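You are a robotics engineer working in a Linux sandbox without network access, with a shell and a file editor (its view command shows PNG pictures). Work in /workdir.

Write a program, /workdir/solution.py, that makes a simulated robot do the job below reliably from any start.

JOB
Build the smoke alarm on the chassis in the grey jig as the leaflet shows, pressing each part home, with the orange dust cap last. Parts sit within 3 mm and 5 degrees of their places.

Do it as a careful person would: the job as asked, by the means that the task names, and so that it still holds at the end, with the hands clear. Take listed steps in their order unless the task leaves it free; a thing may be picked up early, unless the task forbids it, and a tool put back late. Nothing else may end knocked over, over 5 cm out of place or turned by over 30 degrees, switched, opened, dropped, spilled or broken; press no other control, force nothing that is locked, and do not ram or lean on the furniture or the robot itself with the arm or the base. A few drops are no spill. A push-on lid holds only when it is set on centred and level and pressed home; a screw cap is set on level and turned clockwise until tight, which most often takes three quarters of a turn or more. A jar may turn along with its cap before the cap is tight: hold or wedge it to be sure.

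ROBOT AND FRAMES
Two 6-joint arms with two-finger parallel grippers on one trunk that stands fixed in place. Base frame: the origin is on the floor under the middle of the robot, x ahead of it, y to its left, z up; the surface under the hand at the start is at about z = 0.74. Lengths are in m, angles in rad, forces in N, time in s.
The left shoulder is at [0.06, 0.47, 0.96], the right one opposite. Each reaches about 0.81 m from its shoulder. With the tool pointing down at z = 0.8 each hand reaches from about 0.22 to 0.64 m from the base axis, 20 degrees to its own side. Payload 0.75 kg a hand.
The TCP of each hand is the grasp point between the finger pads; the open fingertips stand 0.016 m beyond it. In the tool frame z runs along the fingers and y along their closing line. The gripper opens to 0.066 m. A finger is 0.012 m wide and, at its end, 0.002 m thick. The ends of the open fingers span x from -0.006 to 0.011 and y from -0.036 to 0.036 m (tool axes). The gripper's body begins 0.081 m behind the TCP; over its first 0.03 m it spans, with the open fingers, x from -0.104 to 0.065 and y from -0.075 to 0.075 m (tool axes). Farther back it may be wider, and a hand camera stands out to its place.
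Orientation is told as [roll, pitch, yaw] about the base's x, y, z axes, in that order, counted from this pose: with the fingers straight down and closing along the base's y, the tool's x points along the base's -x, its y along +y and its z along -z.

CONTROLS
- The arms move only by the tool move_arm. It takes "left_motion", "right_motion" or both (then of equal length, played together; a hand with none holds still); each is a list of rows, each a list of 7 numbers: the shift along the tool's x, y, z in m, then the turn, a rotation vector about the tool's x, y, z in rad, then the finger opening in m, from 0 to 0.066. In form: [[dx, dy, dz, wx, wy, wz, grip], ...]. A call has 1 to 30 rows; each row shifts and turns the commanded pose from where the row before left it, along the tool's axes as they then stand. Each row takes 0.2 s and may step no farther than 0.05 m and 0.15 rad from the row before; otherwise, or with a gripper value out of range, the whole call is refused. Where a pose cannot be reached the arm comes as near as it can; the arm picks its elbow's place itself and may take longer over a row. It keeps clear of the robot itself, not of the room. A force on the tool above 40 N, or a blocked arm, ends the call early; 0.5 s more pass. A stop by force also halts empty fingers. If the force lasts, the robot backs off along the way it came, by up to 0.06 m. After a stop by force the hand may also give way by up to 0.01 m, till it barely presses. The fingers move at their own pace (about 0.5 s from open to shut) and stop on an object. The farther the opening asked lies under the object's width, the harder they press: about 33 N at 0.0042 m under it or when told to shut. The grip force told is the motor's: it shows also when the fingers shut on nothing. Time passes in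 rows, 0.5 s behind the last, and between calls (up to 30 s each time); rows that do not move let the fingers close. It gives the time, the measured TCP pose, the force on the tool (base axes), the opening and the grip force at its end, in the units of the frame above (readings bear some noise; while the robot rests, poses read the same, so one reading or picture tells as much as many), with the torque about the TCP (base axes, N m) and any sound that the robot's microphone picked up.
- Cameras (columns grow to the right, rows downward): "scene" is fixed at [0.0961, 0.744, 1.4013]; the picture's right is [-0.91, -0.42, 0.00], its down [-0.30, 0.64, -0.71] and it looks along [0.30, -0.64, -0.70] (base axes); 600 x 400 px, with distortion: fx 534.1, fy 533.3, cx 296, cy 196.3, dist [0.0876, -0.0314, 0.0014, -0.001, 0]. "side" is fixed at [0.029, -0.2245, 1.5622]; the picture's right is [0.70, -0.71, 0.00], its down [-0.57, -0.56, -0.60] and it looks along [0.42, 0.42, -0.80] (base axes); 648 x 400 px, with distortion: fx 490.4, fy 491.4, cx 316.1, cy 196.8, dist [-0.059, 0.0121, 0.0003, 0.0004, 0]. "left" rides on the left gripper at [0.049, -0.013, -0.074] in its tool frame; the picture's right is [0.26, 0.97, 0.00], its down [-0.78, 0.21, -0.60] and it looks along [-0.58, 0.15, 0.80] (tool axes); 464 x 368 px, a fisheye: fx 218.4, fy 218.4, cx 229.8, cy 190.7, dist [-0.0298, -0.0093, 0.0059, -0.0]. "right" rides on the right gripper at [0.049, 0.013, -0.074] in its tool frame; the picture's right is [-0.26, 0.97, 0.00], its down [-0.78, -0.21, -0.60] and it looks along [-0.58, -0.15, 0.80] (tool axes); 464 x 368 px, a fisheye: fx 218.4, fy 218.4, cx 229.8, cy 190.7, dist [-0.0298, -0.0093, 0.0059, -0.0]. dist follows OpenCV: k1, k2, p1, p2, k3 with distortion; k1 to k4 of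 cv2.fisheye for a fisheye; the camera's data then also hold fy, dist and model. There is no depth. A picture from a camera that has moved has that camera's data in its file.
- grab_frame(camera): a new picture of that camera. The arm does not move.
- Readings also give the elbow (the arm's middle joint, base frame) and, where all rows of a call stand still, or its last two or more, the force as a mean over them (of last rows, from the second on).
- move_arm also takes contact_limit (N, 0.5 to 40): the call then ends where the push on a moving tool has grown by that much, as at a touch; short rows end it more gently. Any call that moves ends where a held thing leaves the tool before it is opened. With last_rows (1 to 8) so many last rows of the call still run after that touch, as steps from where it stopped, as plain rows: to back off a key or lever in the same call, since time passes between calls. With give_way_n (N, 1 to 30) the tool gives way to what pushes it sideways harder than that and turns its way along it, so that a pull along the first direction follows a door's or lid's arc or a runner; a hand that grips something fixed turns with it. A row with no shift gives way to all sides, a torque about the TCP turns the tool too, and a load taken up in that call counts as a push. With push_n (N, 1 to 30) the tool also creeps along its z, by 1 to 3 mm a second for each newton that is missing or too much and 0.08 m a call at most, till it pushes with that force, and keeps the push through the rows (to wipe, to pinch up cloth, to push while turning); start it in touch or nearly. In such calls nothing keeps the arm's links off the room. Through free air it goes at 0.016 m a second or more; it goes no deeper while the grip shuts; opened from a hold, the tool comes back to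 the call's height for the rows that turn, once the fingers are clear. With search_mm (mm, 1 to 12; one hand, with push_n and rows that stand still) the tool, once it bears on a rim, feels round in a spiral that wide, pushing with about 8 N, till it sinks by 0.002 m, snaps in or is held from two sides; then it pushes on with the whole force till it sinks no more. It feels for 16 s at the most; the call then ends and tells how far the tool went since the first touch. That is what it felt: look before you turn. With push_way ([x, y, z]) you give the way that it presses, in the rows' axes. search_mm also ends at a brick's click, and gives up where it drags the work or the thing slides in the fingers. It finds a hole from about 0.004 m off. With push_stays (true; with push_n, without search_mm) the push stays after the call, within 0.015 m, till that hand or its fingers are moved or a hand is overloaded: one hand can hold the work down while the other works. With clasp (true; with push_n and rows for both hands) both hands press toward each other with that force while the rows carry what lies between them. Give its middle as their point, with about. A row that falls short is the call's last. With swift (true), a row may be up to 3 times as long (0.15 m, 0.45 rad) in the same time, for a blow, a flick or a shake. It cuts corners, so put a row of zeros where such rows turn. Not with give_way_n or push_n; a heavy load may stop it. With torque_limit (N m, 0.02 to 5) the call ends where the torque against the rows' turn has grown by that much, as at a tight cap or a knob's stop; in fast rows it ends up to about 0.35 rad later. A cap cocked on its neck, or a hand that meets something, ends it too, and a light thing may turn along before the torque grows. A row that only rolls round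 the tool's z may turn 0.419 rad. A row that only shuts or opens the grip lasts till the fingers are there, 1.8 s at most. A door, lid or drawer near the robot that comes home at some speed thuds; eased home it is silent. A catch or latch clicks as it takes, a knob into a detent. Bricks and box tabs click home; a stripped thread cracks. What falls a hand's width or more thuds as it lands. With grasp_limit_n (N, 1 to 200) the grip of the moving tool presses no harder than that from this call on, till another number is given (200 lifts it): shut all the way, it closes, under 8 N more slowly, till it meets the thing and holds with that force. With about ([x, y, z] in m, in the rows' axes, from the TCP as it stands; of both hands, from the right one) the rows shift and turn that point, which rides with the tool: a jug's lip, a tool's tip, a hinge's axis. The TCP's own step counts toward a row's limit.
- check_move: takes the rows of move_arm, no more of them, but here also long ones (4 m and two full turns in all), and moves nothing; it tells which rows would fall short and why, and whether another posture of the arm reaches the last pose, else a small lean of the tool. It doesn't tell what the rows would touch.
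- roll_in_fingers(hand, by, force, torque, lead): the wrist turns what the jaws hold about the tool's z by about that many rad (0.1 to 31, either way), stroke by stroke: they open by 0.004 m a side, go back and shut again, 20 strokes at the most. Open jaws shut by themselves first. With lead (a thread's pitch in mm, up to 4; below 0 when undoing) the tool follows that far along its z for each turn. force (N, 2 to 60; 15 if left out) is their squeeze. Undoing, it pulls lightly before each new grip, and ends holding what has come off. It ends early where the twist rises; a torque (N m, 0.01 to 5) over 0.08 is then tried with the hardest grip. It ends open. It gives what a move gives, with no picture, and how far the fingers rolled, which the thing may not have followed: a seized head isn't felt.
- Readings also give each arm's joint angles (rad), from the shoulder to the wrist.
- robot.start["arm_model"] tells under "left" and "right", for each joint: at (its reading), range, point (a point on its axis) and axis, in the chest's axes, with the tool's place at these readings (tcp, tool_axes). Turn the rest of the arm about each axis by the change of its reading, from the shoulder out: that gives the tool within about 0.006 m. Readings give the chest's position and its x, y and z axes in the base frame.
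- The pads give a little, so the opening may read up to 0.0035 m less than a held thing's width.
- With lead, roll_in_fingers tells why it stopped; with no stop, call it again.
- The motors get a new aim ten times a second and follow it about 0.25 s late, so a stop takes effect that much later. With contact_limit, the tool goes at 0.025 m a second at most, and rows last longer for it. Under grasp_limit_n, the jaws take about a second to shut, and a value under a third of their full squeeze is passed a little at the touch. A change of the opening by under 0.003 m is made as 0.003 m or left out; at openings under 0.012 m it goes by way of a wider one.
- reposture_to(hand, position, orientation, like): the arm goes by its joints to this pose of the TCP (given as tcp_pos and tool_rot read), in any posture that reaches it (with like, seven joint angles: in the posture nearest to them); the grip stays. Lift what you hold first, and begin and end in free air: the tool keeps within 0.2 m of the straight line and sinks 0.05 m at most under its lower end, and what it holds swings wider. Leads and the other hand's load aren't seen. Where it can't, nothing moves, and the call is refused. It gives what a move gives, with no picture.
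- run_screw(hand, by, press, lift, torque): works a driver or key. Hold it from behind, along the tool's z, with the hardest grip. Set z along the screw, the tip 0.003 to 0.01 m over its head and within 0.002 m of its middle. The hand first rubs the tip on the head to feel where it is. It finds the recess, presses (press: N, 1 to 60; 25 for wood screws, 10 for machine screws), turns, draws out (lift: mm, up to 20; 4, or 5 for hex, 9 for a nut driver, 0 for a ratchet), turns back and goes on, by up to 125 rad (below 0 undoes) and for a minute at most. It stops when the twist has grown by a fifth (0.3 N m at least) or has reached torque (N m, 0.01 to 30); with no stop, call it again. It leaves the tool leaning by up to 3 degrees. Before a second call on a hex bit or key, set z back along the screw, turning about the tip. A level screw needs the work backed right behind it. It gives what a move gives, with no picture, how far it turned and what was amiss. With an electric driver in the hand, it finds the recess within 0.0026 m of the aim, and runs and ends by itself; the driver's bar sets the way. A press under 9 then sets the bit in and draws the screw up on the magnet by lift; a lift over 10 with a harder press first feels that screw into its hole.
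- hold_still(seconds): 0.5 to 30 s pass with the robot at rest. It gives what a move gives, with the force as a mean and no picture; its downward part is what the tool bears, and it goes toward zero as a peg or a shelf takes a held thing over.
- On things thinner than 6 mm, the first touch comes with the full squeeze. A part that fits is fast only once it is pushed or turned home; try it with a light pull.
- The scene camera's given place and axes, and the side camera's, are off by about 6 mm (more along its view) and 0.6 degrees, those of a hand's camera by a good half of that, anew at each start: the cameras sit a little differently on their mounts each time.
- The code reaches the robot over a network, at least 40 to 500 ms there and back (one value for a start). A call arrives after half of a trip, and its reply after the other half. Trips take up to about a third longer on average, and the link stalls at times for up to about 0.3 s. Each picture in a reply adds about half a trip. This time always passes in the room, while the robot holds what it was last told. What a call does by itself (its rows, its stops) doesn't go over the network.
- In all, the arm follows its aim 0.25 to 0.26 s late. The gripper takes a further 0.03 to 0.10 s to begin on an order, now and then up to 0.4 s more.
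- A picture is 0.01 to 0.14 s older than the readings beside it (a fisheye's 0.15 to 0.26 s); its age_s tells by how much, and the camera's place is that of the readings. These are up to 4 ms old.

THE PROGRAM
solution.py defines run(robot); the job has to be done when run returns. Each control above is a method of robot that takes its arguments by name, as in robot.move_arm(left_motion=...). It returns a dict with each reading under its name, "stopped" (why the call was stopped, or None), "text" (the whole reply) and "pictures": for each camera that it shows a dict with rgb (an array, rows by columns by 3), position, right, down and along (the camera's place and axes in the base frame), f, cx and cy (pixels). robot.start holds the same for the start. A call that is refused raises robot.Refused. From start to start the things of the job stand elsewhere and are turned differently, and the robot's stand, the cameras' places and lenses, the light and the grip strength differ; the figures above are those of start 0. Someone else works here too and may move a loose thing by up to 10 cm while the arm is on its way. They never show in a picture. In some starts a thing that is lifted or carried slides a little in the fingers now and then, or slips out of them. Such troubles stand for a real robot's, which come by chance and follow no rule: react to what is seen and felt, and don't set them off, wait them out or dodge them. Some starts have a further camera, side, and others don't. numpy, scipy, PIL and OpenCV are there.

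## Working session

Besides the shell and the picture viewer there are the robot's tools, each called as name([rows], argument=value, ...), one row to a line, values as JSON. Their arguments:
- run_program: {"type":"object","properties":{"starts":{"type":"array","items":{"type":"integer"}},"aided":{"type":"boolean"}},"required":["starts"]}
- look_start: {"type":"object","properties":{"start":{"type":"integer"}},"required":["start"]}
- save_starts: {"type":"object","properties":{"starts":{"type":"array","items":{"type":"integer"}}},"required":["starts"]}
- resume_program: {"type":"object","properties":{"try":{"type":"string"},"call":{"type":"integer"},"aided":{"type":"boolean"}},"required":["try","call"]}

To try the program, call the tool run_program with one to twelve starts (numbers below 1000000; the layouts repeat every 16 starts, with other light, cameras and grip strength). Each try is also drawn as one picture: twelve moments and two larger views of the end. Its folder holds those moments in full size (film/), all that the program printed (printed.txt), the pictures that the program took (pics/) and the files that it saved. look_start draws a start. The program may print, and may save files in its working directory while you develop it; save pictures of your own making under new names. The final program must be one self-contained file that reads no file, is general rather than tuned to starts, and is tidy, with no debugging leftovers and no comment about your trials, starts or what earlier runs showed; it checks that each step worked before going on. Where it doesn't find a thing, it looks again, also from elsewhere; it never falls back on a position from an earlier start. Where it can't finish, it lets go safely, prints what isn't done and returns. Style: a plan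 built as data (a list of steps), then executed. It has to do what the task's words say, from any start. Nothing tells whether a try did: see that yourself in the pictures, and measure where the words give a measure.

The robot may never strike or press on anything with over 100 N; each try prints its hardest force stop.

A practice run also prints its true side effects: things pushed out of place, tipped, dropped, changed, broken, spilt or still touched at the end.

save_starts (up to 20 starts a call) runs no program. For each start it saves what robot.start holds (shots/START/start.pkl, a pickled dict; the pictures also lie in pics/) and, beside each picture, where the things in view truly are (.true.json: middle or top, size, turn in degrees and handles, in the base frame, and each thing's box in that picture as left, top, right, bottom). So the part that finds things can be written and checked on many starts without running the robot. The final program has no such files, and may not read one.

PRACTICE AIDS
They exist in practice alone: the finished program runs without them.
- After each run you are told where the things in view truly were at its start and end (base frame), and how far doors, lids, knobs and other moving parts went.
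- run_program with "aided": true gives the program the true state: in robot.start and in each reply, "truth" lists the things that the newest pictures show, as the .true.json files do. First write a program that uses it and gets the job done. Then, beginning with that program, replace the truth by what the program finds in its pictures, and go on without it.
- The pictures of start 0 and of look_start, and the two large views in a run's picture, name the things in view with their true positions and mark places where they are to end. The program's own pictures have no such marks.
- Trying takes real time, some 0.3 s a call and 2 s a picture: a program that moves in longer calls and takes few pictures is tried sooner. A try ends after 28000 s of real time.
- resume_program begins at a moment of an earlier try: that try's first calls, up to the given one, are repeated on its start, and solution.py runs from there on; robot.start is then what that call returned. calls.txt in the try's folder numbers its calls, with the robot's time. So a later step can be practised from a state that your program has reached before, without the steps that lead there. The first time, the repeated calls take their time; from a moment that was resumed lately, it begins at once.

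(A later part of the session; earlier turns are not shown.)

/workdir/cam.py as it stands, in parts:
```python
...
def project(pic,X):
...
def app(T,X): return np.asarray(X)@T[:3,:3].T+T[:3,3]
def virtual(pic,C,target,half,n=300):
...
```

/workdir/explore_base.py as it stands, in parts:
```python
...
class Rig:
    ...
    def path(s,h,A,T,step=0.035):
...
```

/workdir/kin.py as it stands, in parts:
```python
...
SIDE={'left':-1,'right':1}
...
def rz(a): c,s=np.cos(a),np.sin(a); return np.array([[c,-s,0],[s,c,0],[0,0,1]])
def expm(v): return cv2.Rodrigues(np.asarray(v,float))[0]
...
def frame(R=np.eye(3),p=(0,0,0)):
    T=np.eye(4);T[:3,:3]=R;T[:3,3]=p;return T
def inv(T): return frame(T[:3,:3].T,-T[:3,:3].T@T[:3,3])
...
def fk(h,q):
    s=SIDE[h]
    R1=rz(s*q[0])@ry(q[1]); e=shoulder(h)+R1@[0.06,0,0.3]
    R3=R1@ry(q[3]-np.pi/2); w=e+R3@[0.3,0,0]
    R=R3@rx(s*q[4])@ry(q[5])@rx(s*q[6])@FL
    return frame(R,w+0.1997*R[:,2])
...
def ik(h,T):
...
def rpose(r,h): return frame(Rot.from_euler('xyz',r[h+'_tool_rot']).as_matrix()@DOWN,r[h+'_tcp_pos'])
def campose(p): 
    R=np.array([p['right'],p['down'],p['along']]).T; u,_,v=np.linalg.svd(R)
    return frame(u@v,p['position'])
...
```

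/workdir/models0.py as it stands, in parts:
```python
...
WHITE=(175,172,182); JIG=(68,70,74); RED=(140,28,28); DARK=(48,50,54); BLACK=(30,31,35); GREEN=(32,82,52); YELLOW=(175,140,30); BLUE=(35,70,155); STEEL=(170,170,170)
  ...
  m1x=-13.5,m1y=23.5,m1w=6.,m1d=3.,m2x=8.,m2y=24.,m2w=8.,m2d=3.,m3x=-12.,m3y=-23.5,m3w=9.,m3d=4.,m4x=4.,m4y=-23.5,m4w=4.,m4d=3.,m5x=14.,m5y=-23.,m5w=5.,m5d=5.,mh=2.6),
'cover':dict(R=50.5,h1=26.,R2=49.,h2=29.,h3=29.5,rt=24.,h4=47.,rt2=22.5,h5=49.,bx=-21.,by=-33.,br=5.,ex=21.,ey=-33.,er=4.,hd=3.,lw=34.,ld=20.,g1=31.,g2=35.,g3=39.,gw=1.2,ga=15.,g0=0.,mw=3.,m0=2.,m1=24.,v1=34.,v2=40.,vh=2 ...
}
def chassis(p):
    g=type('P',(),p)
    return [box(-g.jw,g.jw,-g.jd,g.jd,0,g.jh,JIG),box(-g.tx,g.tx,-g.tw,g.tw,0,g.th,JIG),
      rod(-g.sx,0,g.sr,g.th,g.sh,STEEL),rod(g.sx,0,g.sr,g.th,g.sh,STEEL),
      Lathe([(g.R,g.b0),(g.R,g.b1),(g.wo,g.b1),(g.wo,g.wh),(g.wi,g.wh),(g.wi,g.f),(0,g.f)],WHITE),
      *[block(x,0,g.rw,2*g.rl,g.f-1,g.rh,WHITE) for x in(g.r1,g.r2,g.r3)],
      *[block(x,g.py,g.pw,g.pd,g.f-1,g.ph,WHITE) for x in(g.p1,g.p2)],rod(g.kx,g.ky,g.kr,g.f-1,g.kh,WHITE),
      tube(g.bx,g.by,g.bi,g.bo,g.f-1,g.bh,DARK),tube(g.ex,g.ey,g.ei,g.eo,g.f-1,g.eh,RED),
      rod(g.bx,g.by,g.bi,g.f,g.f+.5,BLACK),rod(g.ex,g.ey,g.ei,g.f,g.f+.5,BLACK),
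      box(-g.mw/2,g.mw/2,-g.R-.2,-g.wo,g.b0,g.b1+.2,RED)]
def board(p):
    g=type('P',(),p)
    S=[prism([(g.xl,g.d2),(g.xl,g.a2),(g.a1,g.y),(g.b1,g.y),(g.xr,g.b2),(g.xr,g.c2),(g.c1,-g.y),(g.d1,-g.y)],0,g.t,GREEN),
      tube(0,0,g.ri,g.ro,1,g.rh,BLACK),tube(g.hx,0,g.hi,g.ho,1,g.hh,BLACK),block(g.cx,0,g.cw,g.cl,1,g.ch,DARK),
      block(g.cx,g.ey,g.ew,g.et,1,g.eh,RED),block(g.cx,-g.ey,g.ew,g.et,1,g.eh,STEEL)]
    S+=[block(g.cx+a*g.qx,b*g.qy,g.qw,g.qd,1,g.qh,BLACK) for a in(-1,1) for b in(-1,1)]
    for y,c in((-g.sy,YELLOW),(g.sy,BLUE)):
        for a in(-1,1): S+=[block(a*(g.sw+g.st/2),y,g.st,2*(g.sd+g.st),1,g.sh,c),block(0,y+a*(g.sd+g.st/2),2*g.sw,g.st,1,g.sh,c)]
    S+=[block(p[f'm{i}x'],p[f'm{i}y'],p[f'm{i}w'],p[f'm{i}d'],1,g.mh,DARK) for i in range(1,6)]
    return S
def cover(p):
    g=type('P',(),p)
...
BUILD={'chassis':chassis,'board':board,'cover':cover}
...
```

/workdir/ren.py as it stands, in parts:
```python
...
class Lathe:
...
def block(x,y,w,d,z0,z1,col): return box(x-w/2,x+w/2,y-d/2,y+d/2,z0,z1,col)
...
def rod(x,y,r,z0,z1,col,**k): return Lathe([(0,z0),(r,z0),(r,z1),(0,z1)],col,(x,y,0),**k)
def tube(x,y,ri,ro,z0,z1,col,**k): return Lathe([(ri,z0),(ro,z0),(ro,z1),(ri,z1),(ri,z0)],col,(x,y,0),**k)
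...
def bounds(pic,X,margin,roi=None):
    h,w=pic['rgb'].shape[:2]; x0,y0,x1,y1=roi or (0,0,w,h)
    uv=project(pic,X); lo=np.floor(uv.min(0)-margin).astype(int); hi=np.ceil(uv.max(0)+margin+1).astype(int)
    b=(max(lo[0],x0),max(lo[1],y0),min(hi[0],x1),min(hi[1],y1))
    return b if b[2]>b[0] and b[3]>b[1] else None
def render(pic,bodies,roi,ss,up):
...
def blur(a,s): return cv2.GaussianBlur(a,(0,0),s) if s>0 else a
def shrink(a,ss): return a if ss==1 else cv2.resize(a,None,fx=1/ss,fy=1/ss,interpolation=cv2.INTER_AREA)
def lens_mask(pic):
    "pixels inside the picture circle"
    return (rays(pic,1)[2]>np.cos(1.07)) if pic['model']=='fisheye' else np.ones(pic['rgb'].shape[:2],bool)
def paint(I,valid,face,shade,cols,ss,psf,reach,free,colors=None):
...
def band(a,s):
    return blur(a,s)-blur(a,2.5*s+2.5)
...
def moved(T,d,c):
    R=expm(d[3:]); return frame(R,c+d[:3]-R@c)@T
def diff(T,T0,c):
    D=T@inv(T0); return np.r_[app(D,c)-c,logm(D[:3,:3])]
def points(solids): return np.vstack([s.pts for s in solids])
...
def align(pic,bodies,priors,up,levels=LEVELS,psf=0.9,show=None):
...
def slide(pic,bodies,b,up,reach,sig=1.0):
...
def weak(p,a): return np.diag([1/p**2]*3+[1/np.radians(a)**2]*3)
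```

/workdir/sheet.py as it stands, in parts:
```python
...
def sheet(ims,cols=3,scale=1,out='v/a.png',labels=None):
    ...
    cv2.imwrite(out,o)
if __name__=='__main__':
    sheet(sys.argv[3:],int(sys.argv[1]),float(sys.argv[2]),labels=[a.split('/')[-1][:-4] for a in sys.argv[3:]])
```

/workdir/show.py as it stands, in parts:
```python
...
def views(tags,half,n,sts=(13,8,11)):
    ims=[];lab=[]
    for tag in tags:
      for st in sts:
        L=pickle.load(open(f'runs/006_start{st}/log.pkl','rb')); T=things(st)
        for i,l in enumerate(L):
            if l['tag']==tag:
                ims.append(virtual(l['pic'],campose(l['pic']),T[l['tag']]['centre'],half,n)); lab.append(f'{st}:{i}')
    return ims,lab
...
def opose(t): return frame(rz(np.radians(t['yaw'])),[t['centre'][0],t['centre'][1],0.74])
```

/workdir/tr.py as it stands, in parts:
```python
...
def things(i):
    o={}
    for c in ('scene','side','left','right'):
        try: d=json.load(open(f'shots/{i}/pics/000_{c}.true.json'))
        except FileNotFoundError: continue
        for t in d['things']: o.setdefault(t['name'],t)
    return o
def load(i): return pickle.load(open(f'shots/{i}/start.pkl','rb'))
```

View /workdir/v/a.png

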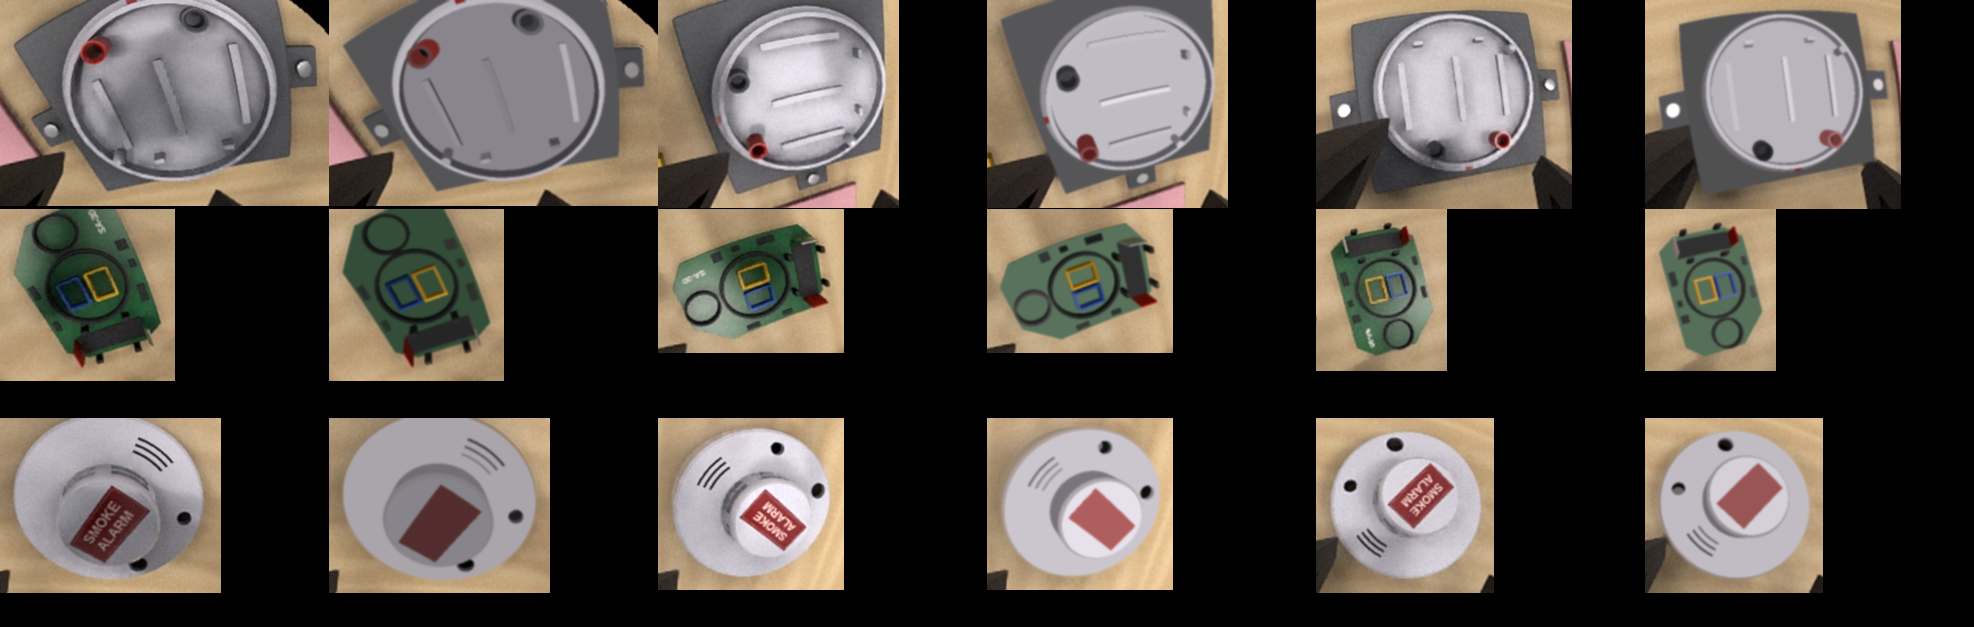

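```bash
cd /workdir; cat > geo.py <<'E'
import time,sys,json,os
os.environ['OPENBLAS_NUM_THREADS']='1'
from show import *; from models0 import *
cv2.setNumThreads(1)
def refine(build,p,V,fixed,iters=3,psf=0.9,ss=2,step=0.35,prior=1.0,verbose=True,posprior=None):
    "V: list of dict(pic,T,up,others)"
    keys=[k for k in p if k not in fixed]; n=len(keys)
    for it in range(iters):
        S=build(p); A=np.zeros((n,n)); b=np.zeros(n); sc=[]
        alt=[(build({**p,k:p[k]+step/2}),build({**p,k:p[k]-step/2})) for k in keys]
        for v in V:
            pic=v['pic']; oth=v.get('others',[]); pri=v.get('prior',weak(.01,5))
            T,H,s=align(pic,[(S,v['T'])]+oth,{0:pri},v['up'],LEVELS[1:]+LEVELS[2:],psf); v['T']=T=T[0]; sc.append(s[0][0]); v['score']=s[0][0]
            roi=bounds(pic,app(T,points(S)),8); x0,y0,x1,y1=roi
            I=pic['rgb'][y0:y1,x0:x1].astype(np.float32); valid=lens_mask(pic)[y0:y1,x0:x1]
            d,f,sh,cols,ow=render(pic,[(S,T)]+oth,roi,ss,v['up'])
            P,c=paint(I,valid,f,sh,cols,ss,psf,2,0.2)
            cover=shrink((f>0).astype(np.float32),ss); out=(cv2.dilate(cover,np.ones((5,5)))<0.01)&valid
            w=out.astype(np.float32); bg=(blur(I*w[...,None],2.2)+1e-4*I.mean((0,1)))/(blur(w,2.2)+1e-4)[...,None]
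            bg=np.where(out[...,None],I,bg)
            def img(S,T):
                d,f,sh,_,_=render(pic,[(S,T)]+oth,roi,ss,v['up']); f=np.minimum(f,len(c)-1)
                return blur(shrink(c[f]*sh[...,None],ss),psf)+bg*(1-blur(shrink((f>0).astype(np.float32),ss),psf))[...,None]
            r=band(np.where(valid[...,None],I-P,0),0.5); m=cv2.erode(valid.astype(np.uint8),np.ones((7,7)))>0
            m&=cv2.dilate(cover,np.ones((7,7)))>0
            e2=(r*r).sum(-1)[m]; s2=np.median(e2)+2; w=np.repeat(1/(1+e2/(12*s2))/s2,3).astype(np.float32)
            cen=T[:3,3]; J=[band(img(a,T)-img(b_,T),0.5)[m].ravel()/step for a,b_ in alt]
            hs=[.0004]*3+[.0004/np.abs(points(S)).max()]*3
            for k in range(6):
                e=np.eye(6)[k]*hs[k]/2; J.append(band(img(S,moved(T,e,cen))-img(S,moved(T,-e,cen)),0.5)[m].ravel()/hs[k])
            J=np.array(J); Hh=((J*w)@J.T).astype(float)/30; g=((J*w)@r[m].ravel()).astype(float)/30
            Hp=np.linalg.inv(Hh[n:,n:]+pri); A+=Hh[:n,:n]-Hh[:n,n:]@Hp@Hh[n:,:n]; b+=g[:n]-Hh[:n,n:]@Hp@g[n:]
        d=np.clip(1.3*np.linalg.solve(A+np.eye(n)/prior**2,b),-1.2,1.2); sd=np.sqrt(np.diag(np.linalg.inv(A+np.eye(n)/25)))
        for k,x in zip(keys,d): p[k]=round(p[k]+float(x),2)
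        if verbose: print('it',it,'score %.3f'%np.mean(sc),'step %.2f'%np.abs(d).mean(),flush=True)
    if verbose: print(' '.join(f'{k}={p[k]}'+('?' if s>0.3 else '') for k,s in zip(keys,sd)))
    return p
def load_par(m):
    p=dict(PAR[m])
    if os.path.exists(f'par_{m}.json'): p.update({k:v for k,v in json.load(open(f'par_{m}.json')).items() if k in p})
    return p
FIX={'chassis':['R','eh'],'board':['y','t'],'cover':['R','h5','hd']}
if __name__=='__main__':
    m=sys.argv[1]; p=load_par(m); S=BUILD[m](p); V=[]
    for st in (13,8,11):
        L=pickle.load(open(f'runs/006_start{st}/log.pkl','rb')); TT=things(st)
        for i,l in enumerate(L):
            if l['tag']!=NAME[m]: continue
            pic=l['pic']; C=campose(pic); T0=inv(C)@opose(TT[NAME[m]]); up=C[2,:3]
            T,sc=slide(pic,[(S,T0)],0,up,30); T,H,s=align(pic,[(S,T)],{0:weak(.01,5)},up,LEVELS[:1]+LEVELS)
            V.append(dict(pic=pic,T=T[0],up=up))
    V=V[::int(sys.argv[3])] if len(sys.argv)>3 else V
    p=refine(BUILD[m],p,V,FIX[m],int(sys.argv[2])); json.dump(p,open(f'par_{m}.json','w'))
    ims=[]
    for v in V[::max(1,len(V)//3)][:3]+V[-1:]:
        sh=[]; align(v['pic'],[(BUILD[m](p),v['T'])],{0:weak(.01,5)},v['up'],LEVELS[2:],show=sh)
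        I,P=sh[-1]['I'],sh[-1]['P']; ims+=[np.clip(x[:,:,::-1],0,255).astype(np.uint8) for x in (I*1.3,P*1.3,128+2*band(I-P,0.3))]
    sheet(ims,6,1.2,out=f'v/{m}.png')
E
(timeout 560 python3 geo.py chassis 5 2 > o1.txt 2>&1 &  timeout 560 python3 geo.py board 6 > o2.txt 2>&1; wait); cat o1.txt o2.txt
```

```text
it 0 score 0.762 step 0.26
it 1 score 0.799 step 0.23
it 2 score 0.822 step 0.19
it 3 score 0.836 step 0.13
it 4 score 0.843 step 0.07
jw=62.68 jd=57.57 jh=5.45 tx=82.12 tw=12.23 th=2.03 sx=72.26 sr=4.19 sh=4.55 b0=5.92 b1=15.2 wo=47.08 wi=44.18 wh=21.62 f=15.87 r1=-32.07 r2=0.04 r3=28.05 rl=20.1 rw=4.23 rh=18.52 p1=-20.82 p2=15.19 py=29.83 pw=5.22 pd=2.74 ph=21.4 kx=34.6 ky=22.09 kr=2.75 kh=23.74 bx=-19.73 by=-33.73 bi=3.27 bo=4.88 bh=27.53 ex=19.99 ey=-33.65 ei=3.35 eo=4.67 mw=3.81
it 0 score 0.823 step 0.19
it 1 score 0.852 step 0.11
it 2 score 0.859 step 0.07
it 3 score 0.860 step 0.05
it 4 score 0.861 step 0.04
it 5 score 0.861 step 0.03
xl=-39.53 xr=39.76 a1=-31.43 a2=16.98 b1=22.07 b2=10.12 c1=31.77 c2=-17.21 d1=-31.53 d2=-17.19 ri=17.47 ro=19.27 rh=3.17 hx=30.3 hi=8.38 ho=9.49 hh=5.38 sy=6.74 sw=6.15 sd=4.19 st=1.58 sh=5.48 cx=-30.19 cw=12.02 cl=36.43 ch=2.7 ey=18.92 ew=10.41 et=0.88 eh=14.53 qx=9.81 qy=10.91 qw=2.17 qd=3.54 qh=7.81 m1x=-13.66 m1y=23.28 m1w=5.64 m1d=2.7 m2x=8.14 m2y=23.74 m2w=7.69 m2d=2.53 m3x=-11.7 m3y=-23.47 m3w=8.41 m3d=4.04 m4x=4.12 m4y=-23.85 m4w=3.45 m4d=2.75 m5x=14.0 m5y=-22.91 m5w=4.63 m5d=4.82 mh=3.76
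```

```bash
cd /workdir; python3 -c "
import cv2;from sheet import *
sheet(['v/chassis.png','v/board.png'],1)"
```

```text
(no output)
```

View /workdir/v/a.png

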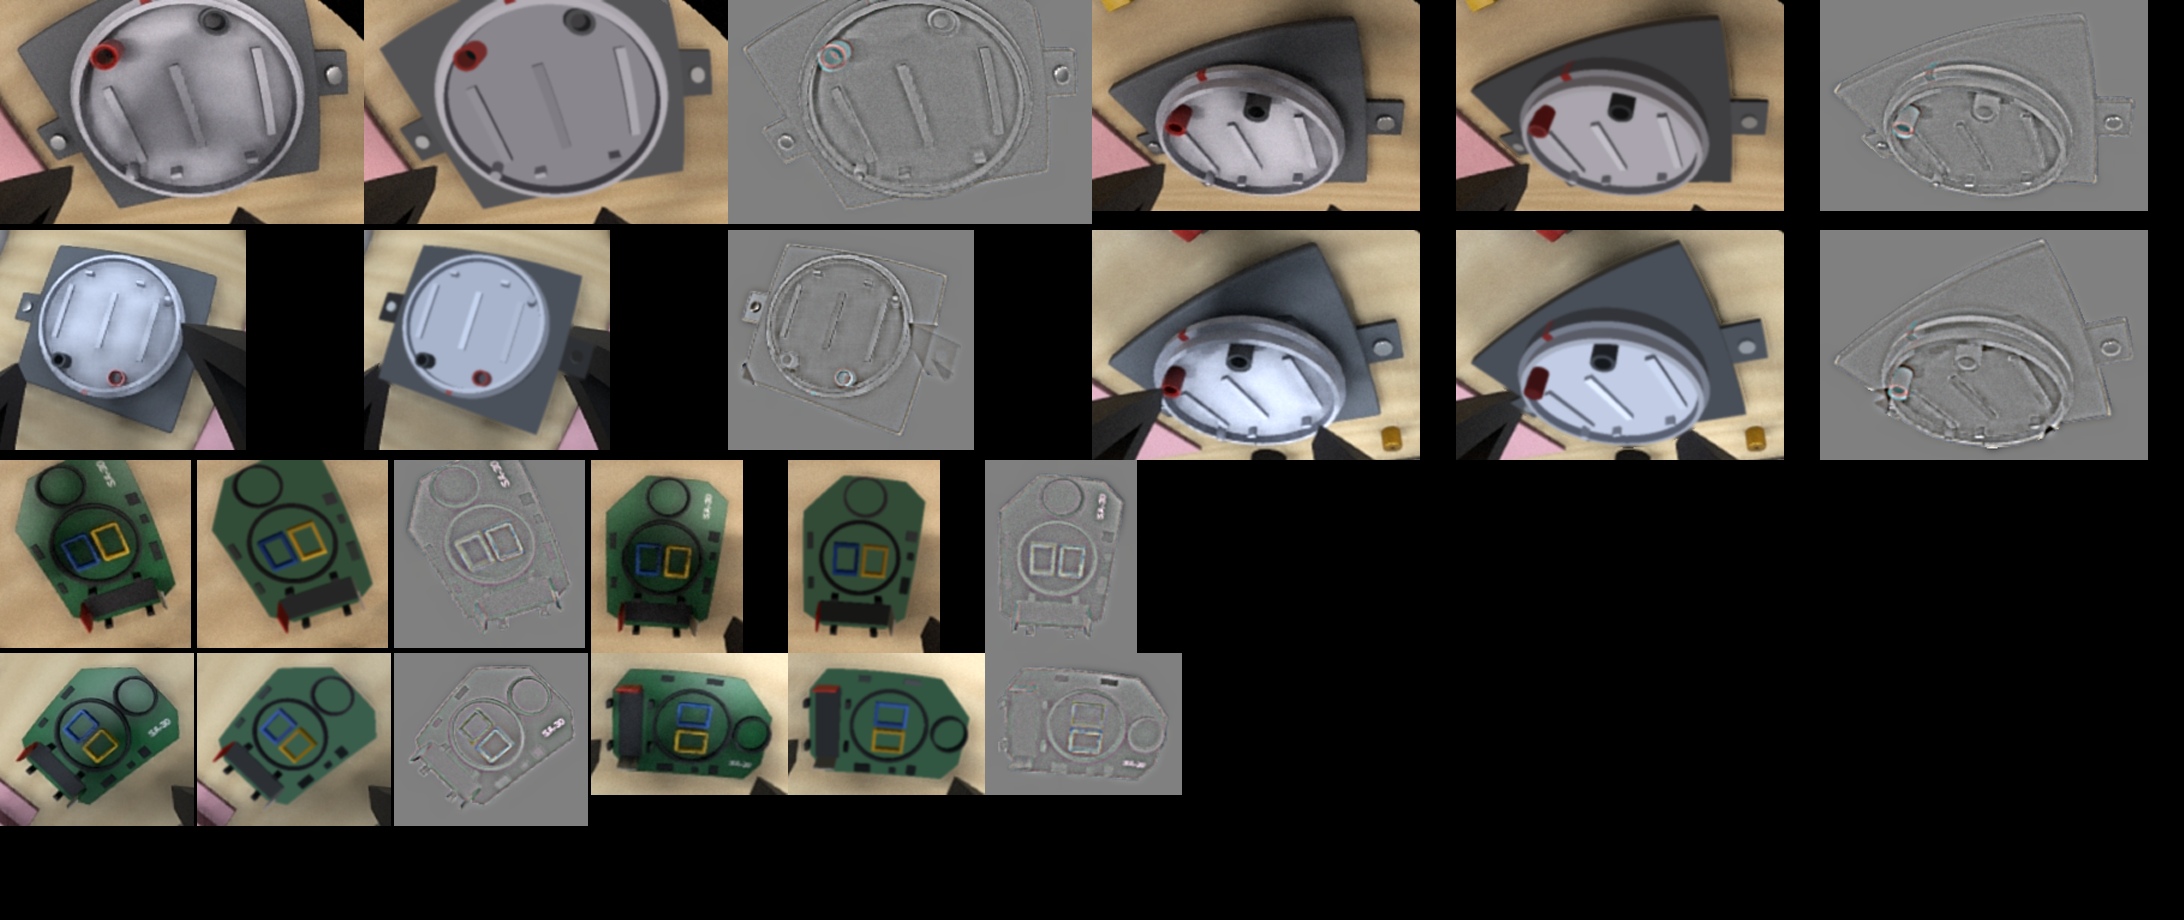

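```bash
cd /workdir; python3 - <<'E'
from geo import *
ims=[]
for st,i,tag,half in ((13,9,'alarm chassis',.06),(8,22,'alarm chassis',.06),(8,9,'alarm cover',.06)):
    L=pickle.load(open(f'runs/006_start{st}/log.pkl','rb')); T=things(st); l=L[i]
    a=virtual(l['pic'],campose(l['pic']),T[tag]['centre'],half,640)[80:560]; ims.append((255*(a/200.).clip(0,1)**0.7).astype(np.uint8))
L=pickle.load(open(f'runs/004_start0/log.pkl','rb')); T=things(0)
for i,tag,half in ((18,'alarm cover',.06),(14,'small circuit board',.06),(25,'test plunger',.03)):
    l=L[i];a=virtual(l['pic'],campose(l['pic']),T[tag]['centre'],half,640)[80:560]; ims.append((255*(a/200.).clip(0,1)**0.7).astype(np.uint8))
sheet(ims,3)
S=board(load_par('board'))
for st in (13,8,11):
    L=pickle.load(open(f'runs/006_start{st}/log.pkl','rb')); TT=things(st)
    for l in [l for l in L if l['tag']==NAME['board']][1:3]:
        pic=l['pic']; C=campose(pic); T0=inv(C)@opose(TT[NAME['board']]); up=C[2,:3]
        T,sc=slide(pic,[(S,T0)],0,up,30); T,H,s=align(pic,[(S,T)],{0:weak(.01,5)},up,LEVELS[:1]+LEVELS)
        print(st,l['cam'],[round(align(pic,[(S,T[0])],{0:weak(.01,5)},up,LEVELS[2:],psf=p)[2][0][0],3) for p in (.2,.4,.6,.8,1.,1.2)])
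E
```

```text
13 left [0.82, 0.824, 0.83, 0.827, 0.817, 0.801]
13 left [0.86, 0.871, 0.882, 0.882, 0.873, 0.858]
8 right [0.789, 0.792, 0.79, 0.774, 0.756, 0.734]
8 right [0.895, 0.899, 0.901, 0.891, 0.873, 0.848]
11 left [0.807, 0.814, 0.827, 0.829, 0.825, 0.816]
```

View /workdir/v/a.png

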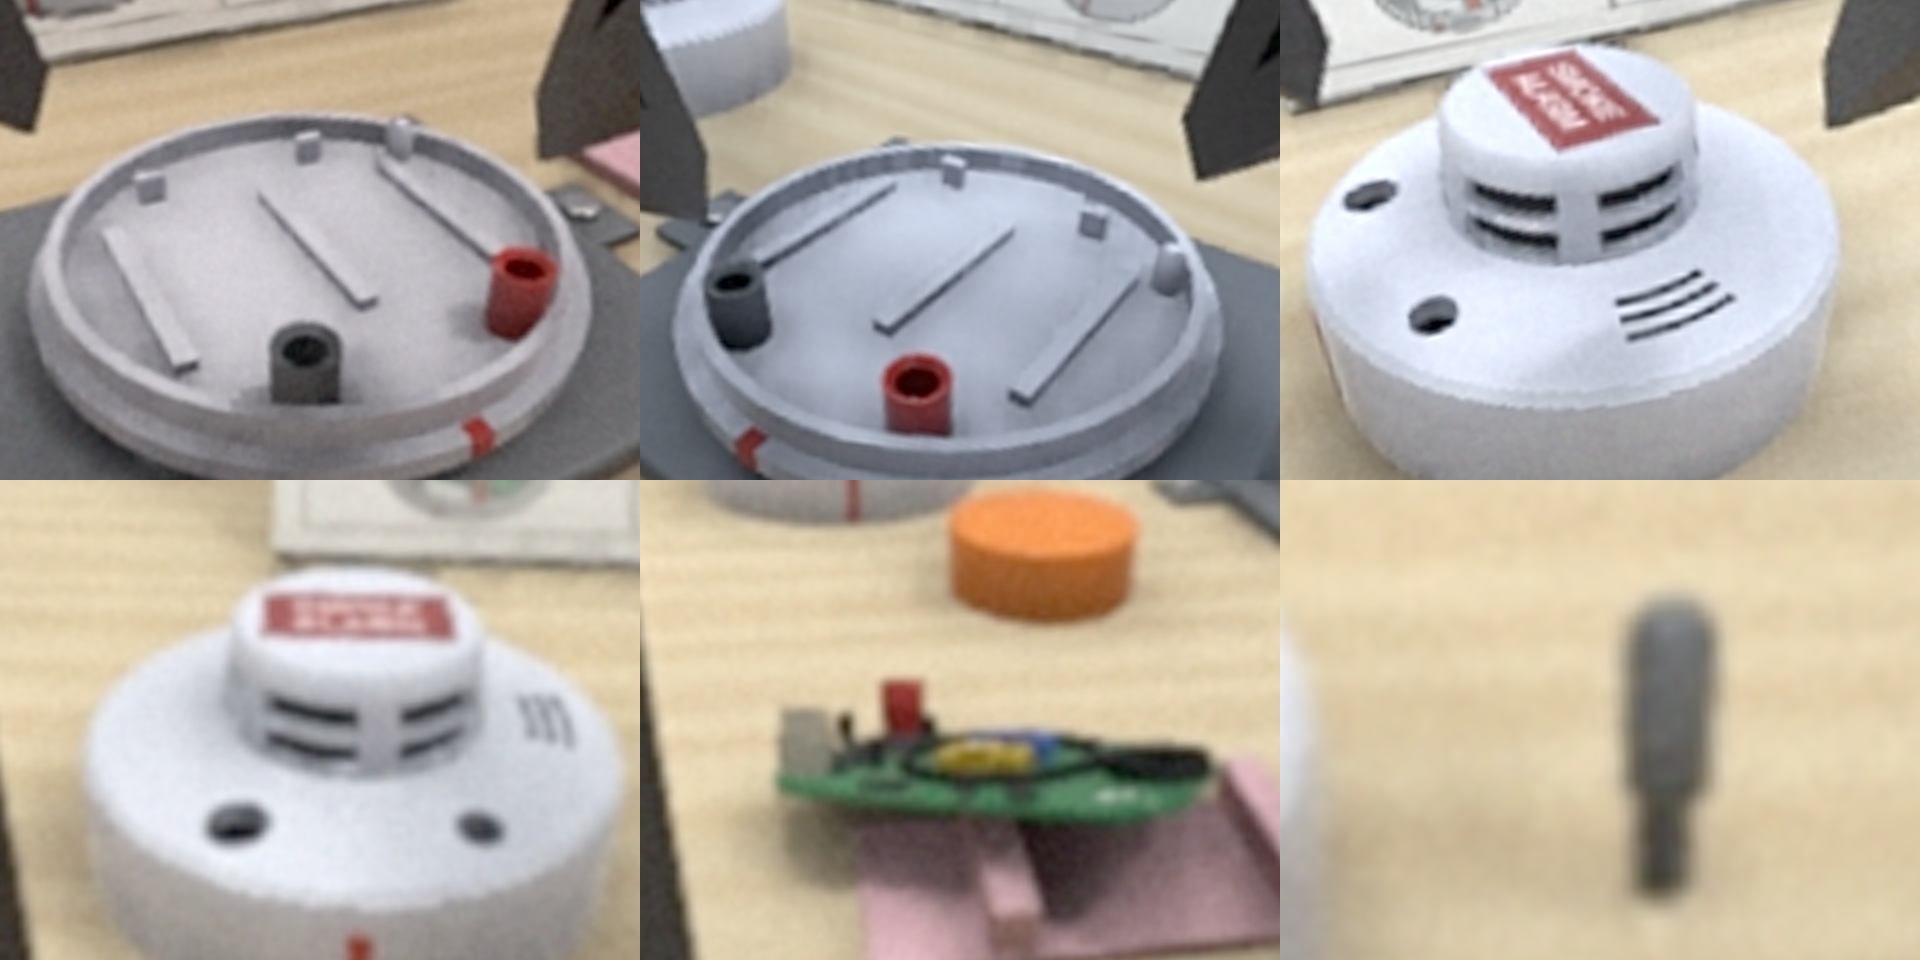

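```bash
cd /workdir; sed -i 's/psf=0.9/psf=0.7/g' ren.py geo.py; python3 - <<'E'
import re,json
s=open('models0.py').read()
s=s.replace("rod(g.kx,g.ky,g.kr,g.f-1,g.kh,WHITE),","Lathe([(g.kr,g.f-1),(g.kr,g.kh),(0.8,g.kh+g.kc),(0,g.kh+g.kc)],WHITE,(g.kx,g.ky,0)),").replace("kh=24.,","kh=24.,kc=2.,")
s=s.replace("tube(g.bx,g.by,g.bi,g.bo,g.f-1,g.bh,DARK),tube(g.ex,g.ey,g.ei,g.eo,g.f-1,g.eh,RED),","tube(g.bx,g.by,g.bi,g.bo,g.f-1,g.bh,[DARK,DARK,(62,64,68),(22,22,24)]),tube(g.ex,g.ey,g.ei,g.eo,g.f-1,g.eh,[RED,RED,(165,40,38),(65,10,10)]),")
s=s.replace("    return S\nBUILD","""    S+=[Lathe([(g.rt+.1,z-g.vh/2),(g.rt+.1,z+g.vh/2)],(60,60,65),arc=(g.v0+a,g.va)) for z in(g.v1,g.v2) for a in range(0,360,60)]
    S+=[block(0,y,g.tw,g.td,g.h5-1,g.h5+.15,(165,100,105)) for y in(g.t1,g.t2)]
    return S
BUILD""").replace("v0=0.)","v0=0.,tw=27.,td=5.5,t1=4.,t2=-4.)").replace("bx=-21.,by=-33.,br=5.,ex=21.,ey=-33.,er=4.","bx=-20.,by=-33.7,br=5.,ex=20.,ey=-33.7,er=4.").replace("lw=34.,ld=20.","lw=32.,ld=19.")
open('models0.py','w').write(s)
p=json.load(open('par_chassis.json')); p.update(b0=12.5,eh=27.5,jh=6.,kh=22.5); json.dump(p,open('par_chassis.json','w'))
s=open('geo.py').read().replace("'chassis':['R','eh']","'chassis':['R','jh','b0']").replace("'cover':['R','h5','hd']","'cover':['R','h5']"); open('geo.py','w').write(s)
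E
(timeout 570 sh -c 'python3 geo.py chassis 4 1; python3 geo.py board 2' > o1.txt 2>&1 &  timeout 570 python3 geo.py cover 8 > o2.txt 2>&1; wait); cat o1.txt o2.txt; python3 -c "
import cv2;from sheet import *
sheet(['v/chassis.png','v/cover.png'],1,0.85)"
```

```text
it 0 score 0.850 step 0.07
it 1 score 0.855 step 0.04
it 2 score 0.857 step 0.03
it 3 score 0.857 step 0.03
jw=62.44 jd=57.43 tx=82.05 tw=12.18 th=2.21 sx=72.19 sr=4.29 sh=4.72 b1=15.58 wo=47.04 wi=44.11 wh=21.98 f=16.12 r1=-32.02 r2=0.04 r3=28.05 rl=20.06 rw=4.14 rh=18.76 p1=-20.98 p2=15.06 py=29.75 pw=5.44 pd=2.72 ph=21.92 kx=34.53 ky=22.42 kr=3.1 kh=22.41 kc=2.68 bx=-19.5 by=-33.9 bi=3.29 bo=5.0 bh=27.38 ex=19.64 ey=-33.83 ei=3.53 eo=4.86 eh=27.47 mw=3.72
it 0 score 0.868 step 0.03
it 0 score 0.706 step 0.29
it 1 score 0.747 step 0.20
it 2 score 0.793 step 0.20
it 3 score 0.835 step 0.19
it 4 score 0.853 step 0.13
it 5 score 0.859 step 0.10
it 6 score 0.862 step 0.07
it 7 score 0.864 step 0.06
h1=24.56 R2=48.7 h2=27.68 h3=29.71 rt=23.81 h4=47.36 rt2=21.73 bx=-19.74 by=-33.83 br=5.36 ex=19.45 ey=-33.76 er=3.97 hd=1.23 lw=33.89 ld=18.82 g1=32.86 g2=36.32 g3=39.77 gw=1.2 ga=13.84 g0=0.0 mw=3.83 m0=0.74? m1=19.83? v1=34.42 v2=40.94 vh=0.1 va=18.97? v0=3.53? tw=22.81 td=4.48 t1=3.41 t2=-3.42
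```

View /workdir/v/a.png

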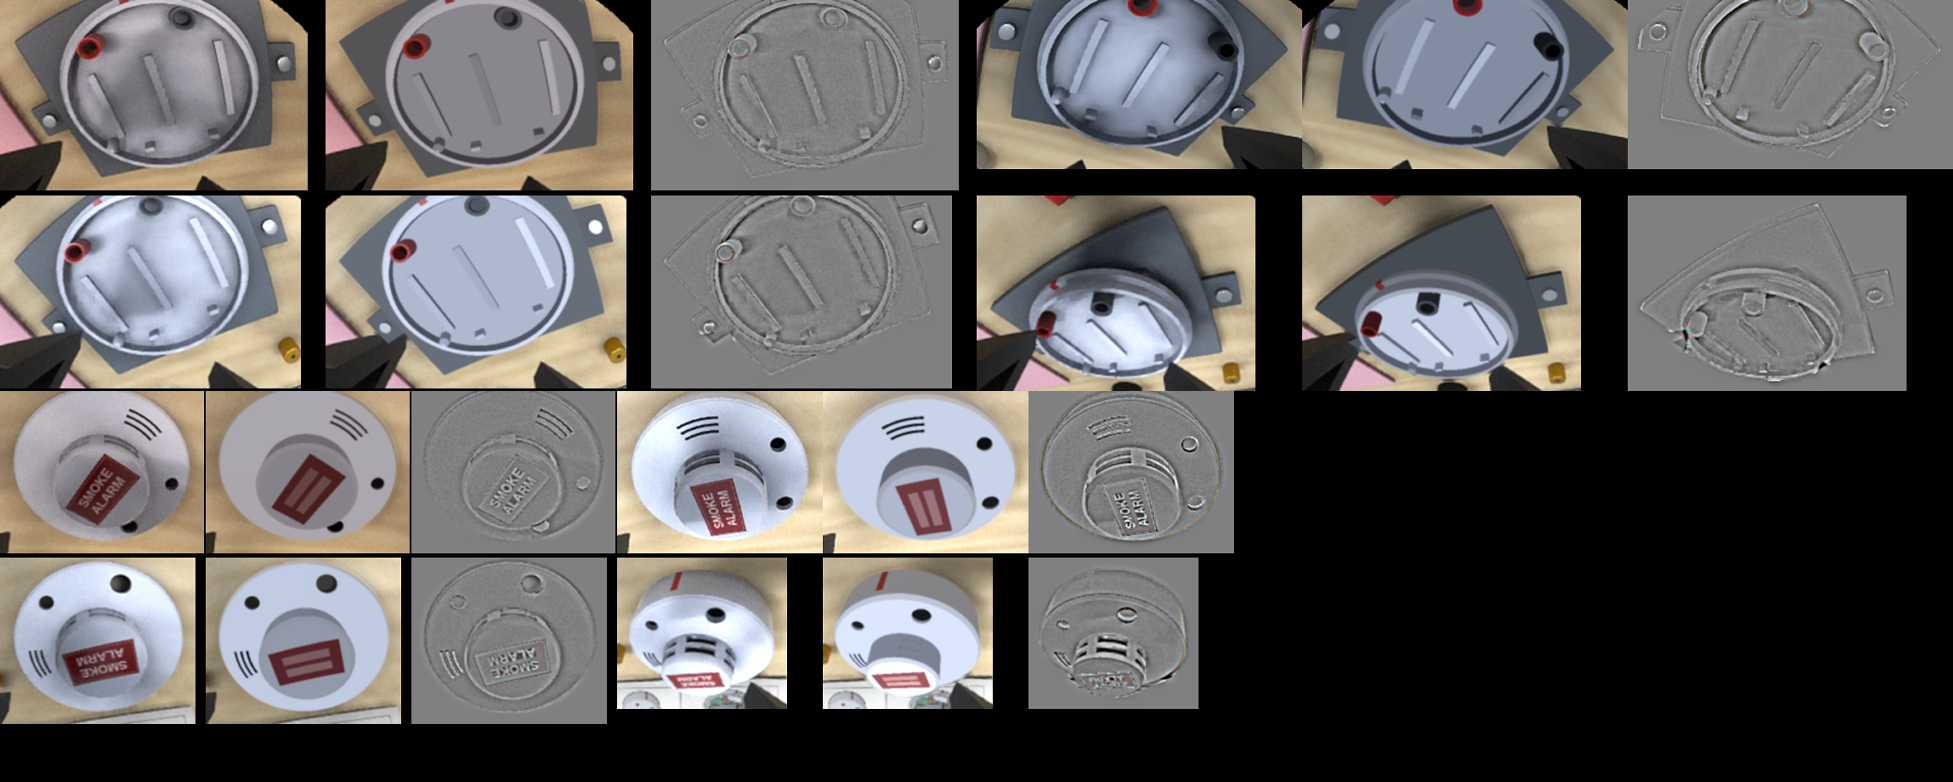

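```bash
cd /workdir; python3 - <<'E'
import json
p=json.load(open('par_chassis.json'))
for k in 'jh th sh b0 b1 wh f rh ph kh bh eh'.split(): p[k]=round(p[k]+1.8,2)
json.dump(p,open('par_chassis.json','w')); print(p)
p=json.load(open('par_cover.json')); p.update(v0=0,va=21,vh=0.1); json.dump(p,open('par_cover.json','w'))
E
cat > obs.py <<'E'
from geo import *
out=[]
for run,st in (('006',13),('006',8),('006',11),('004',0)):
    L=pickle.load(open(f'runs/{run}_start{st}/log.pkl','rb')); TT=things(st)
    for m in BUILD:
        if st==0 and m=='board': continue
        S=BUILD[m](load_par(m))
        for i,l in enumerate(L):
            if l['cam'] not in SIDE: continue
            pic=l['pic']; C=campose(pic); T0=inv(C)@opose(TT[NAME[m]]); up=C[2,:3]
            uv=project(pic,T0[:3,3])
            if np.linalg.norm(T0[:3,3])>0.22 or not(60<uv[0]<400 and 25<uv[1]<150): continue
            T,sc=slide(pic,[(S,T0)],0,up,30); T,H,s=align(pic,[(S,T)],{0:weak(.01,5)},up,LEVELS[:1]+LEVELS+LEVELS[2:])
            if not s or s[0][0]<0.7: continue
            cen=app(T[0],(points(S).min(0)+points(S).max(0))/2)
            out.append(dict(st=st,h=l['cam'],m=m,i=i,T=T[0],H=H[0],cen=cen,C=C,r=l['r'],O=opose(TT[NAME[m]]),s=s[0][0],cmd=l['cmd']))
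pickle.dump(out,open('obs.pkl','wb')); print(len(out))
E
python3 obs.py
cat > cal.py <<'E'
from geo import *
from scipy.optimize import least_squares
np.set_printoptions(precision=2,suppress=True,linewidth=170)
O=pickle.load(open('obs.pkl','rb'))
J=[0,1,3,4,5,6]
for st in (13,8,11,0):
  for h in SIDE:
    V=[o for o in O if o['st']==st and o['h']==h]
    if len(V)<8: continue
    ms=sorted({o['m'] for o in V})
    def res(x,mode,raw=False):
        r=[]
        for o in V:
            T=rpose(o['r'],h); q=np.array(o['r'][h+'_joint angles']); dq=np.zeros(7); dq[J]=x[6:12]*.01
            E=fk(h,q+dq)@inv(fk(h,q))
            if mode>=1: E=frame(np.eye(3),x[12:15]*.001)@E
            C=E@o['C']@frame(expm(x[3:6]*.01),x[:3]*.001)
            k=18+4*ms.index(o['m']); W=frame(np.eye(3),[x[k]*.001,x[k+1]*.001,0])@o['O']@frame(rz(x[k+2]*.01))
            P=inv(C)@W; sc=o['T'].copy(); sc[:3,3]*=1+x[k+3]*.01
            d=diff(sc,P,o['cen']); d=np.r_[C[:3,:3]@d[:3]*1000,np.degrees(C[:3,:3]@d[3:])]
            r.append(d if raw else d/[.4,.4,.4,.25,.25,.25])
        if raw: return np.array(r)
        return np.r_[np.ravel(r),x[:3]/3,x[3:6]/.6,x[6:12]/4,x[12:15]/10,x[15:18],np.ravel([x[18+4*i:22+4*i]/[.6,.6,.5,1] for i in range(len(ms))])]
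    for mode in (0,1):
        f=least_squares(res,np.zeros(18+4*len(ms)),args=(mode,),loss='soft_l1'); x=f.x
        R=res(x,mode,True)
        print(st,h,len(V),'mode',mode,'rms',np.sqrt((R**2).mean(0)),'cam',x[:3],x[3:6]*.573,'dq',x[6:12]*.573,'t',x[12:15],'scale',x[21::4],ms)
E
python3 cal.py
```

```text
{'jw': 62.44, 'jd': 57.43, 'jh': 7.8, 'tx': 82.05, 'tw': 12.18, 'th': 4.01, 'sx': 72.19, 'sr': 4.29, 'sh': 6.52, 'R': 50.5, 'b0': 14.3, 'b1': 17.38, 'wo': 47.04, 'wi': 44.11, 'wh': 23.78, 'f': 17.92, 'r1': -32.02, 'r2': 0.04, 'r3': 28.05, 'rl': 20.06, 'rw': 4.14, 'rh': 20.56, 'p1': -20.98, 'p2': 15.06, 'py': 29.75, 'pw': 5.44, 'pd': 2.72, 'ph': 23.72, 'kx': 34.53, 'ky': 22.42, 'kr': 3.1, 'kh': 24.21, 'kc': 2.68, 'bx': -19.5, 'by': -33.9, 'bi': 3.29, 'bo': 5.0, 'bh': 29.18, 'ex': 19.64, 'ey': -33.83, 'ei': 3.53, 'eo': 4.86, 'eh': 29.27, 'mw': 3.72}
70
13 left 22 mode 0 rms [0.54 0.28 0.36 0.35 0.45 0.3 ] cam [ 0.33 -4.49  2.19] [-0.1  -0.02 -0.  ] dq [-0.07 -0.48  0.24  1.14 -0.75  0.09] t [-0. -0. -0.] scale [-0.41 -0.73 -0.11] ['board', 'chassis', 'cover']
13 left 22 mode 1 rms [0.6  0.2  0.31 0.35 0.44 0.31] cam [ 0.23 -3.51  0.91] [-0.08 -0.01 -0.01] dq [-0.27 -0.11 -0.4   1.15 -0.53  0.1 ] t [-4.01  0.3  -1.13] scale [-0.2  -0.71  0.06] ['board', 'chassis', 'cover']
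8 right 17 mode 0 rms [0.36 0.28 0.62 0.32 0.39 0.09] cam [-1.94  2.49  1.52] [-0.24 -0.04 -0.05] dq [ 0.06 -0.61  0.98  0.83 -1.86 -1.71] t [ 0. -0. -0.] scale [ 0.83 -0.52] ['board', 'chassis']
8 right 17 mode 1 rms [0.29 0.24 0.5  0.31 0.38 0.08] cam [-1.95  2.5   1.81] [-0.23 -0.03 -0.04] dq [-0.41 -0.07  0.5   0.83 -1.93 -1.78] t [-5.86 -0.12  2.87] scale [ 1.17 -0.49] ['board', 'chassis']
11 left 18 mode 0 rms [0.33 0.68 0.32 0.3  0.48 0.09] cam [ 4.39  2.4  -6.01] [ 0.12  0.01 -0.05] dq [ 1.1   0.84 -1.22 -3.99  2.07  1.36] t [ 0. -0.  0.] scale [ 1.19  0.01 -0.44] ['board', 'chassis', 'cover']
11 left 18 mode 1 rms [0.25 0.35 0.2  0.32 0.49 0.09] cam [ 4.41  1.38 -4.98] [ 0.11  0.07 -0.02] dq [ 0.94  0.04 -0.19 -3.89  1.84  1.26] t [ 3.74 -3.92 -1.03] scale [ 0.36 -0.17 -0.67] ['board', 'chassis', 'cover']
```

```bash
cd /workdir; cat >> kin.py <<'E'
JOINTS=[0,1,3,4,5,6]
def jac(h,q):
    T=fk(h,q); J=[]
    for j in JOINTS:
        e=np.zeros(7); e[j]=1e-5; U=fk(h,q+e); D=U[:3,:3]@T[:3,:3].T
        J.append(np.r_[U[:3,3]-T[:3,3],D[2,1],D[0,2],D[1,0]]/1e-5)
    return np.array(J).T
E
python3 - <<'E'
from kin import *; import pickle
np.set_printoptions(precision=2,suppress=True,linewidth=170)
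for st in (13,8,11):
    M=pickle.load(open(f'runs/006_start{st}/moves.pkl','rb'))
    for h in SIDE:
        E=[];TQ=[]
        for k,m in enumerate(M):
            if m['h']!=h: continue
            r=m['r']; qm=ik(h,rpose(r,h)); qc=ik(h,m['P'][-1])
            tau=jac(h,qm).T@np.r_[r.get(h+'_mean force',r[h+'_ft_force']),r[h+'_wrist_torque']]
            E.append((qm-qc)[JOINTS]*1000); TQ.append(tau)
            if st==13 and h=='left' and k%2==0: print(k,len(m['P']),E[-1].round(0),tau,((rpose(r,h)-m['P'][-1])[:3,3]*1000).round(1))
        E=np.array(E);TQ=np.array(TQ)
        print(st,h,'kp',np.array([np.polyfit(E[:,j],TQ[:,j],1)[0]*1000 for j in range(6)]),'corr',np.array([np.corrcoef(E[:,j],TQ[:,j])[0,1] for j in range(6)]))
E
```

```text
0 7 [ -8.  12. -10.   0.  -2.  -3.] [-0.19 -0.19 -1.66 -0.   -0.87  0.12] [ 4.1 -0.4 -0.4]
2 18 [  5.   8. -22.  -3.  25.  -3.] [ 0.09  0.1   1.31 -0.02  1.06 -0.04] [-0.8 -2.1  0.8]
4 19 [  4.  -4. -17.   0.  17.   1.] [ 0.43 -1.37 -1.2   0.11 -0.38  0.04] [ 1.8 -4.   6.1]
6 14 [ -4.  14. -40.   0.  20.   8.] [-0.11 -1.48 -1.05  0.07 -0.29  0.07] [ 5.  -0.7  3.6]
8 30 [ -4. -11.  -5.   4.  16.  -2.] [-0.33 -0.73 -0.03 -0.01  0.09  0.01] [2.1 1.  5.6]
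10 17 [ -6.  -5. -15. -17.  15.  10.] [-0.28 -1.03 -1.17 -0.07 -0.37 -0.01] [ 5.6 -1.1  5. ]
12 39 [  2.  -6. -16.  -9.  18.   7.] [ 0.22 -1.   -1.03  0.12 -0.3   0.05] [ 2.5 -2.9  5.5]
14 15 [-3. -6. -3.  8.  2. -1.] [ 0.1  -1.16 -0.98  0.04 -0.27  0.03] [ 1.5 -0.3  3.9]
16 19 [  1.  -6.  -8.  27.   9. -19.] [ 0.29 -0.92 -0.95  0.1  -0.3   0.05] [ 1.5 -3.   4.3]
18 14 [ -5.  -1. -11.   9.   6.   2.] [-0.17 -1.11 -0.86  0.06 -0.16  0.1 ] [2.9 0.2 3.7]
20 30 [ -5. -13.  -7.  90.  13. -79.] [ 0.   -1.22 -1.13  0.04 -0.4   0.04] [2.8 0.4 6.5]
22 19 [ -6. -12.  -7.  29.   9. -20.] [-0.13 -0.98 -1.02  0.09 -0.29  0.11] [ 2.9 -0.8  5.5]
24 19 [ -6.  -8. -14.  -4.  12.   8.] [-0.18 -1.1  -1.    0.02 -0.28  0.04] [ 5.4 -0.9  7. ]
26 29 [  5.  -7. -12.   0.  14.  -1.] [-0.08 -1.04 -0.88  0.   -0.19  0.01] [ 1.4 -3.5  6.1]
28 18 [  1. -10.  -9.  59.   9. -60.] [ 0.38 -1.08 -1.17  0.03 -0.38  0.02] [ 2.3 -2.8  5.4]
30 19 [ -5.  -4. -16.  -0.  18.   1.] [ 0.09 -1.28 -1.07  0.03 -0.3   0.02] [ 3.9 -0.2  6.3]
32 27 [ -5.  -3.  -5.   2.   3. -18.] [ 0.2  -0.19 -1.7   0.07 -1.09 -0.08] [1.  0.4 2.4]
13 left kp [36.25 16.29 -3.26  0.53 24.12  0.07] corr [ 0.63  0.28 -0.04  0.18  0.42  0.03]
13 right kp [ 35.31  38.39 -31.75   1.52  44.72   0.22] corr [ 0.72  0.4  -0.31  0.23  0.55  0.05]
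8 left kp [ 38.02  30.56 -13.39   0.44  19.55   0.97] corr [ 0.69  0.41 -0.26  0.05  0.42  0.19]
8 right kp [ 22.47  41.92 -13.88   0.13  17.83  -0.02] corr [ 0.48  0.58 -0.19  0.07  0.49 -0.01]
11 left kp [31.08  5.55  3.07  0.76 -0.42  0.07] corr [ 0.75  0.21  0.08  0.26 -0.03  0.02]
11 right kp [ 31.32  80.11 -11.52  -0.31  36.33   0.72] corr [ 0.74  0.91 -0.1  -0.05  0.62  0.18]
```

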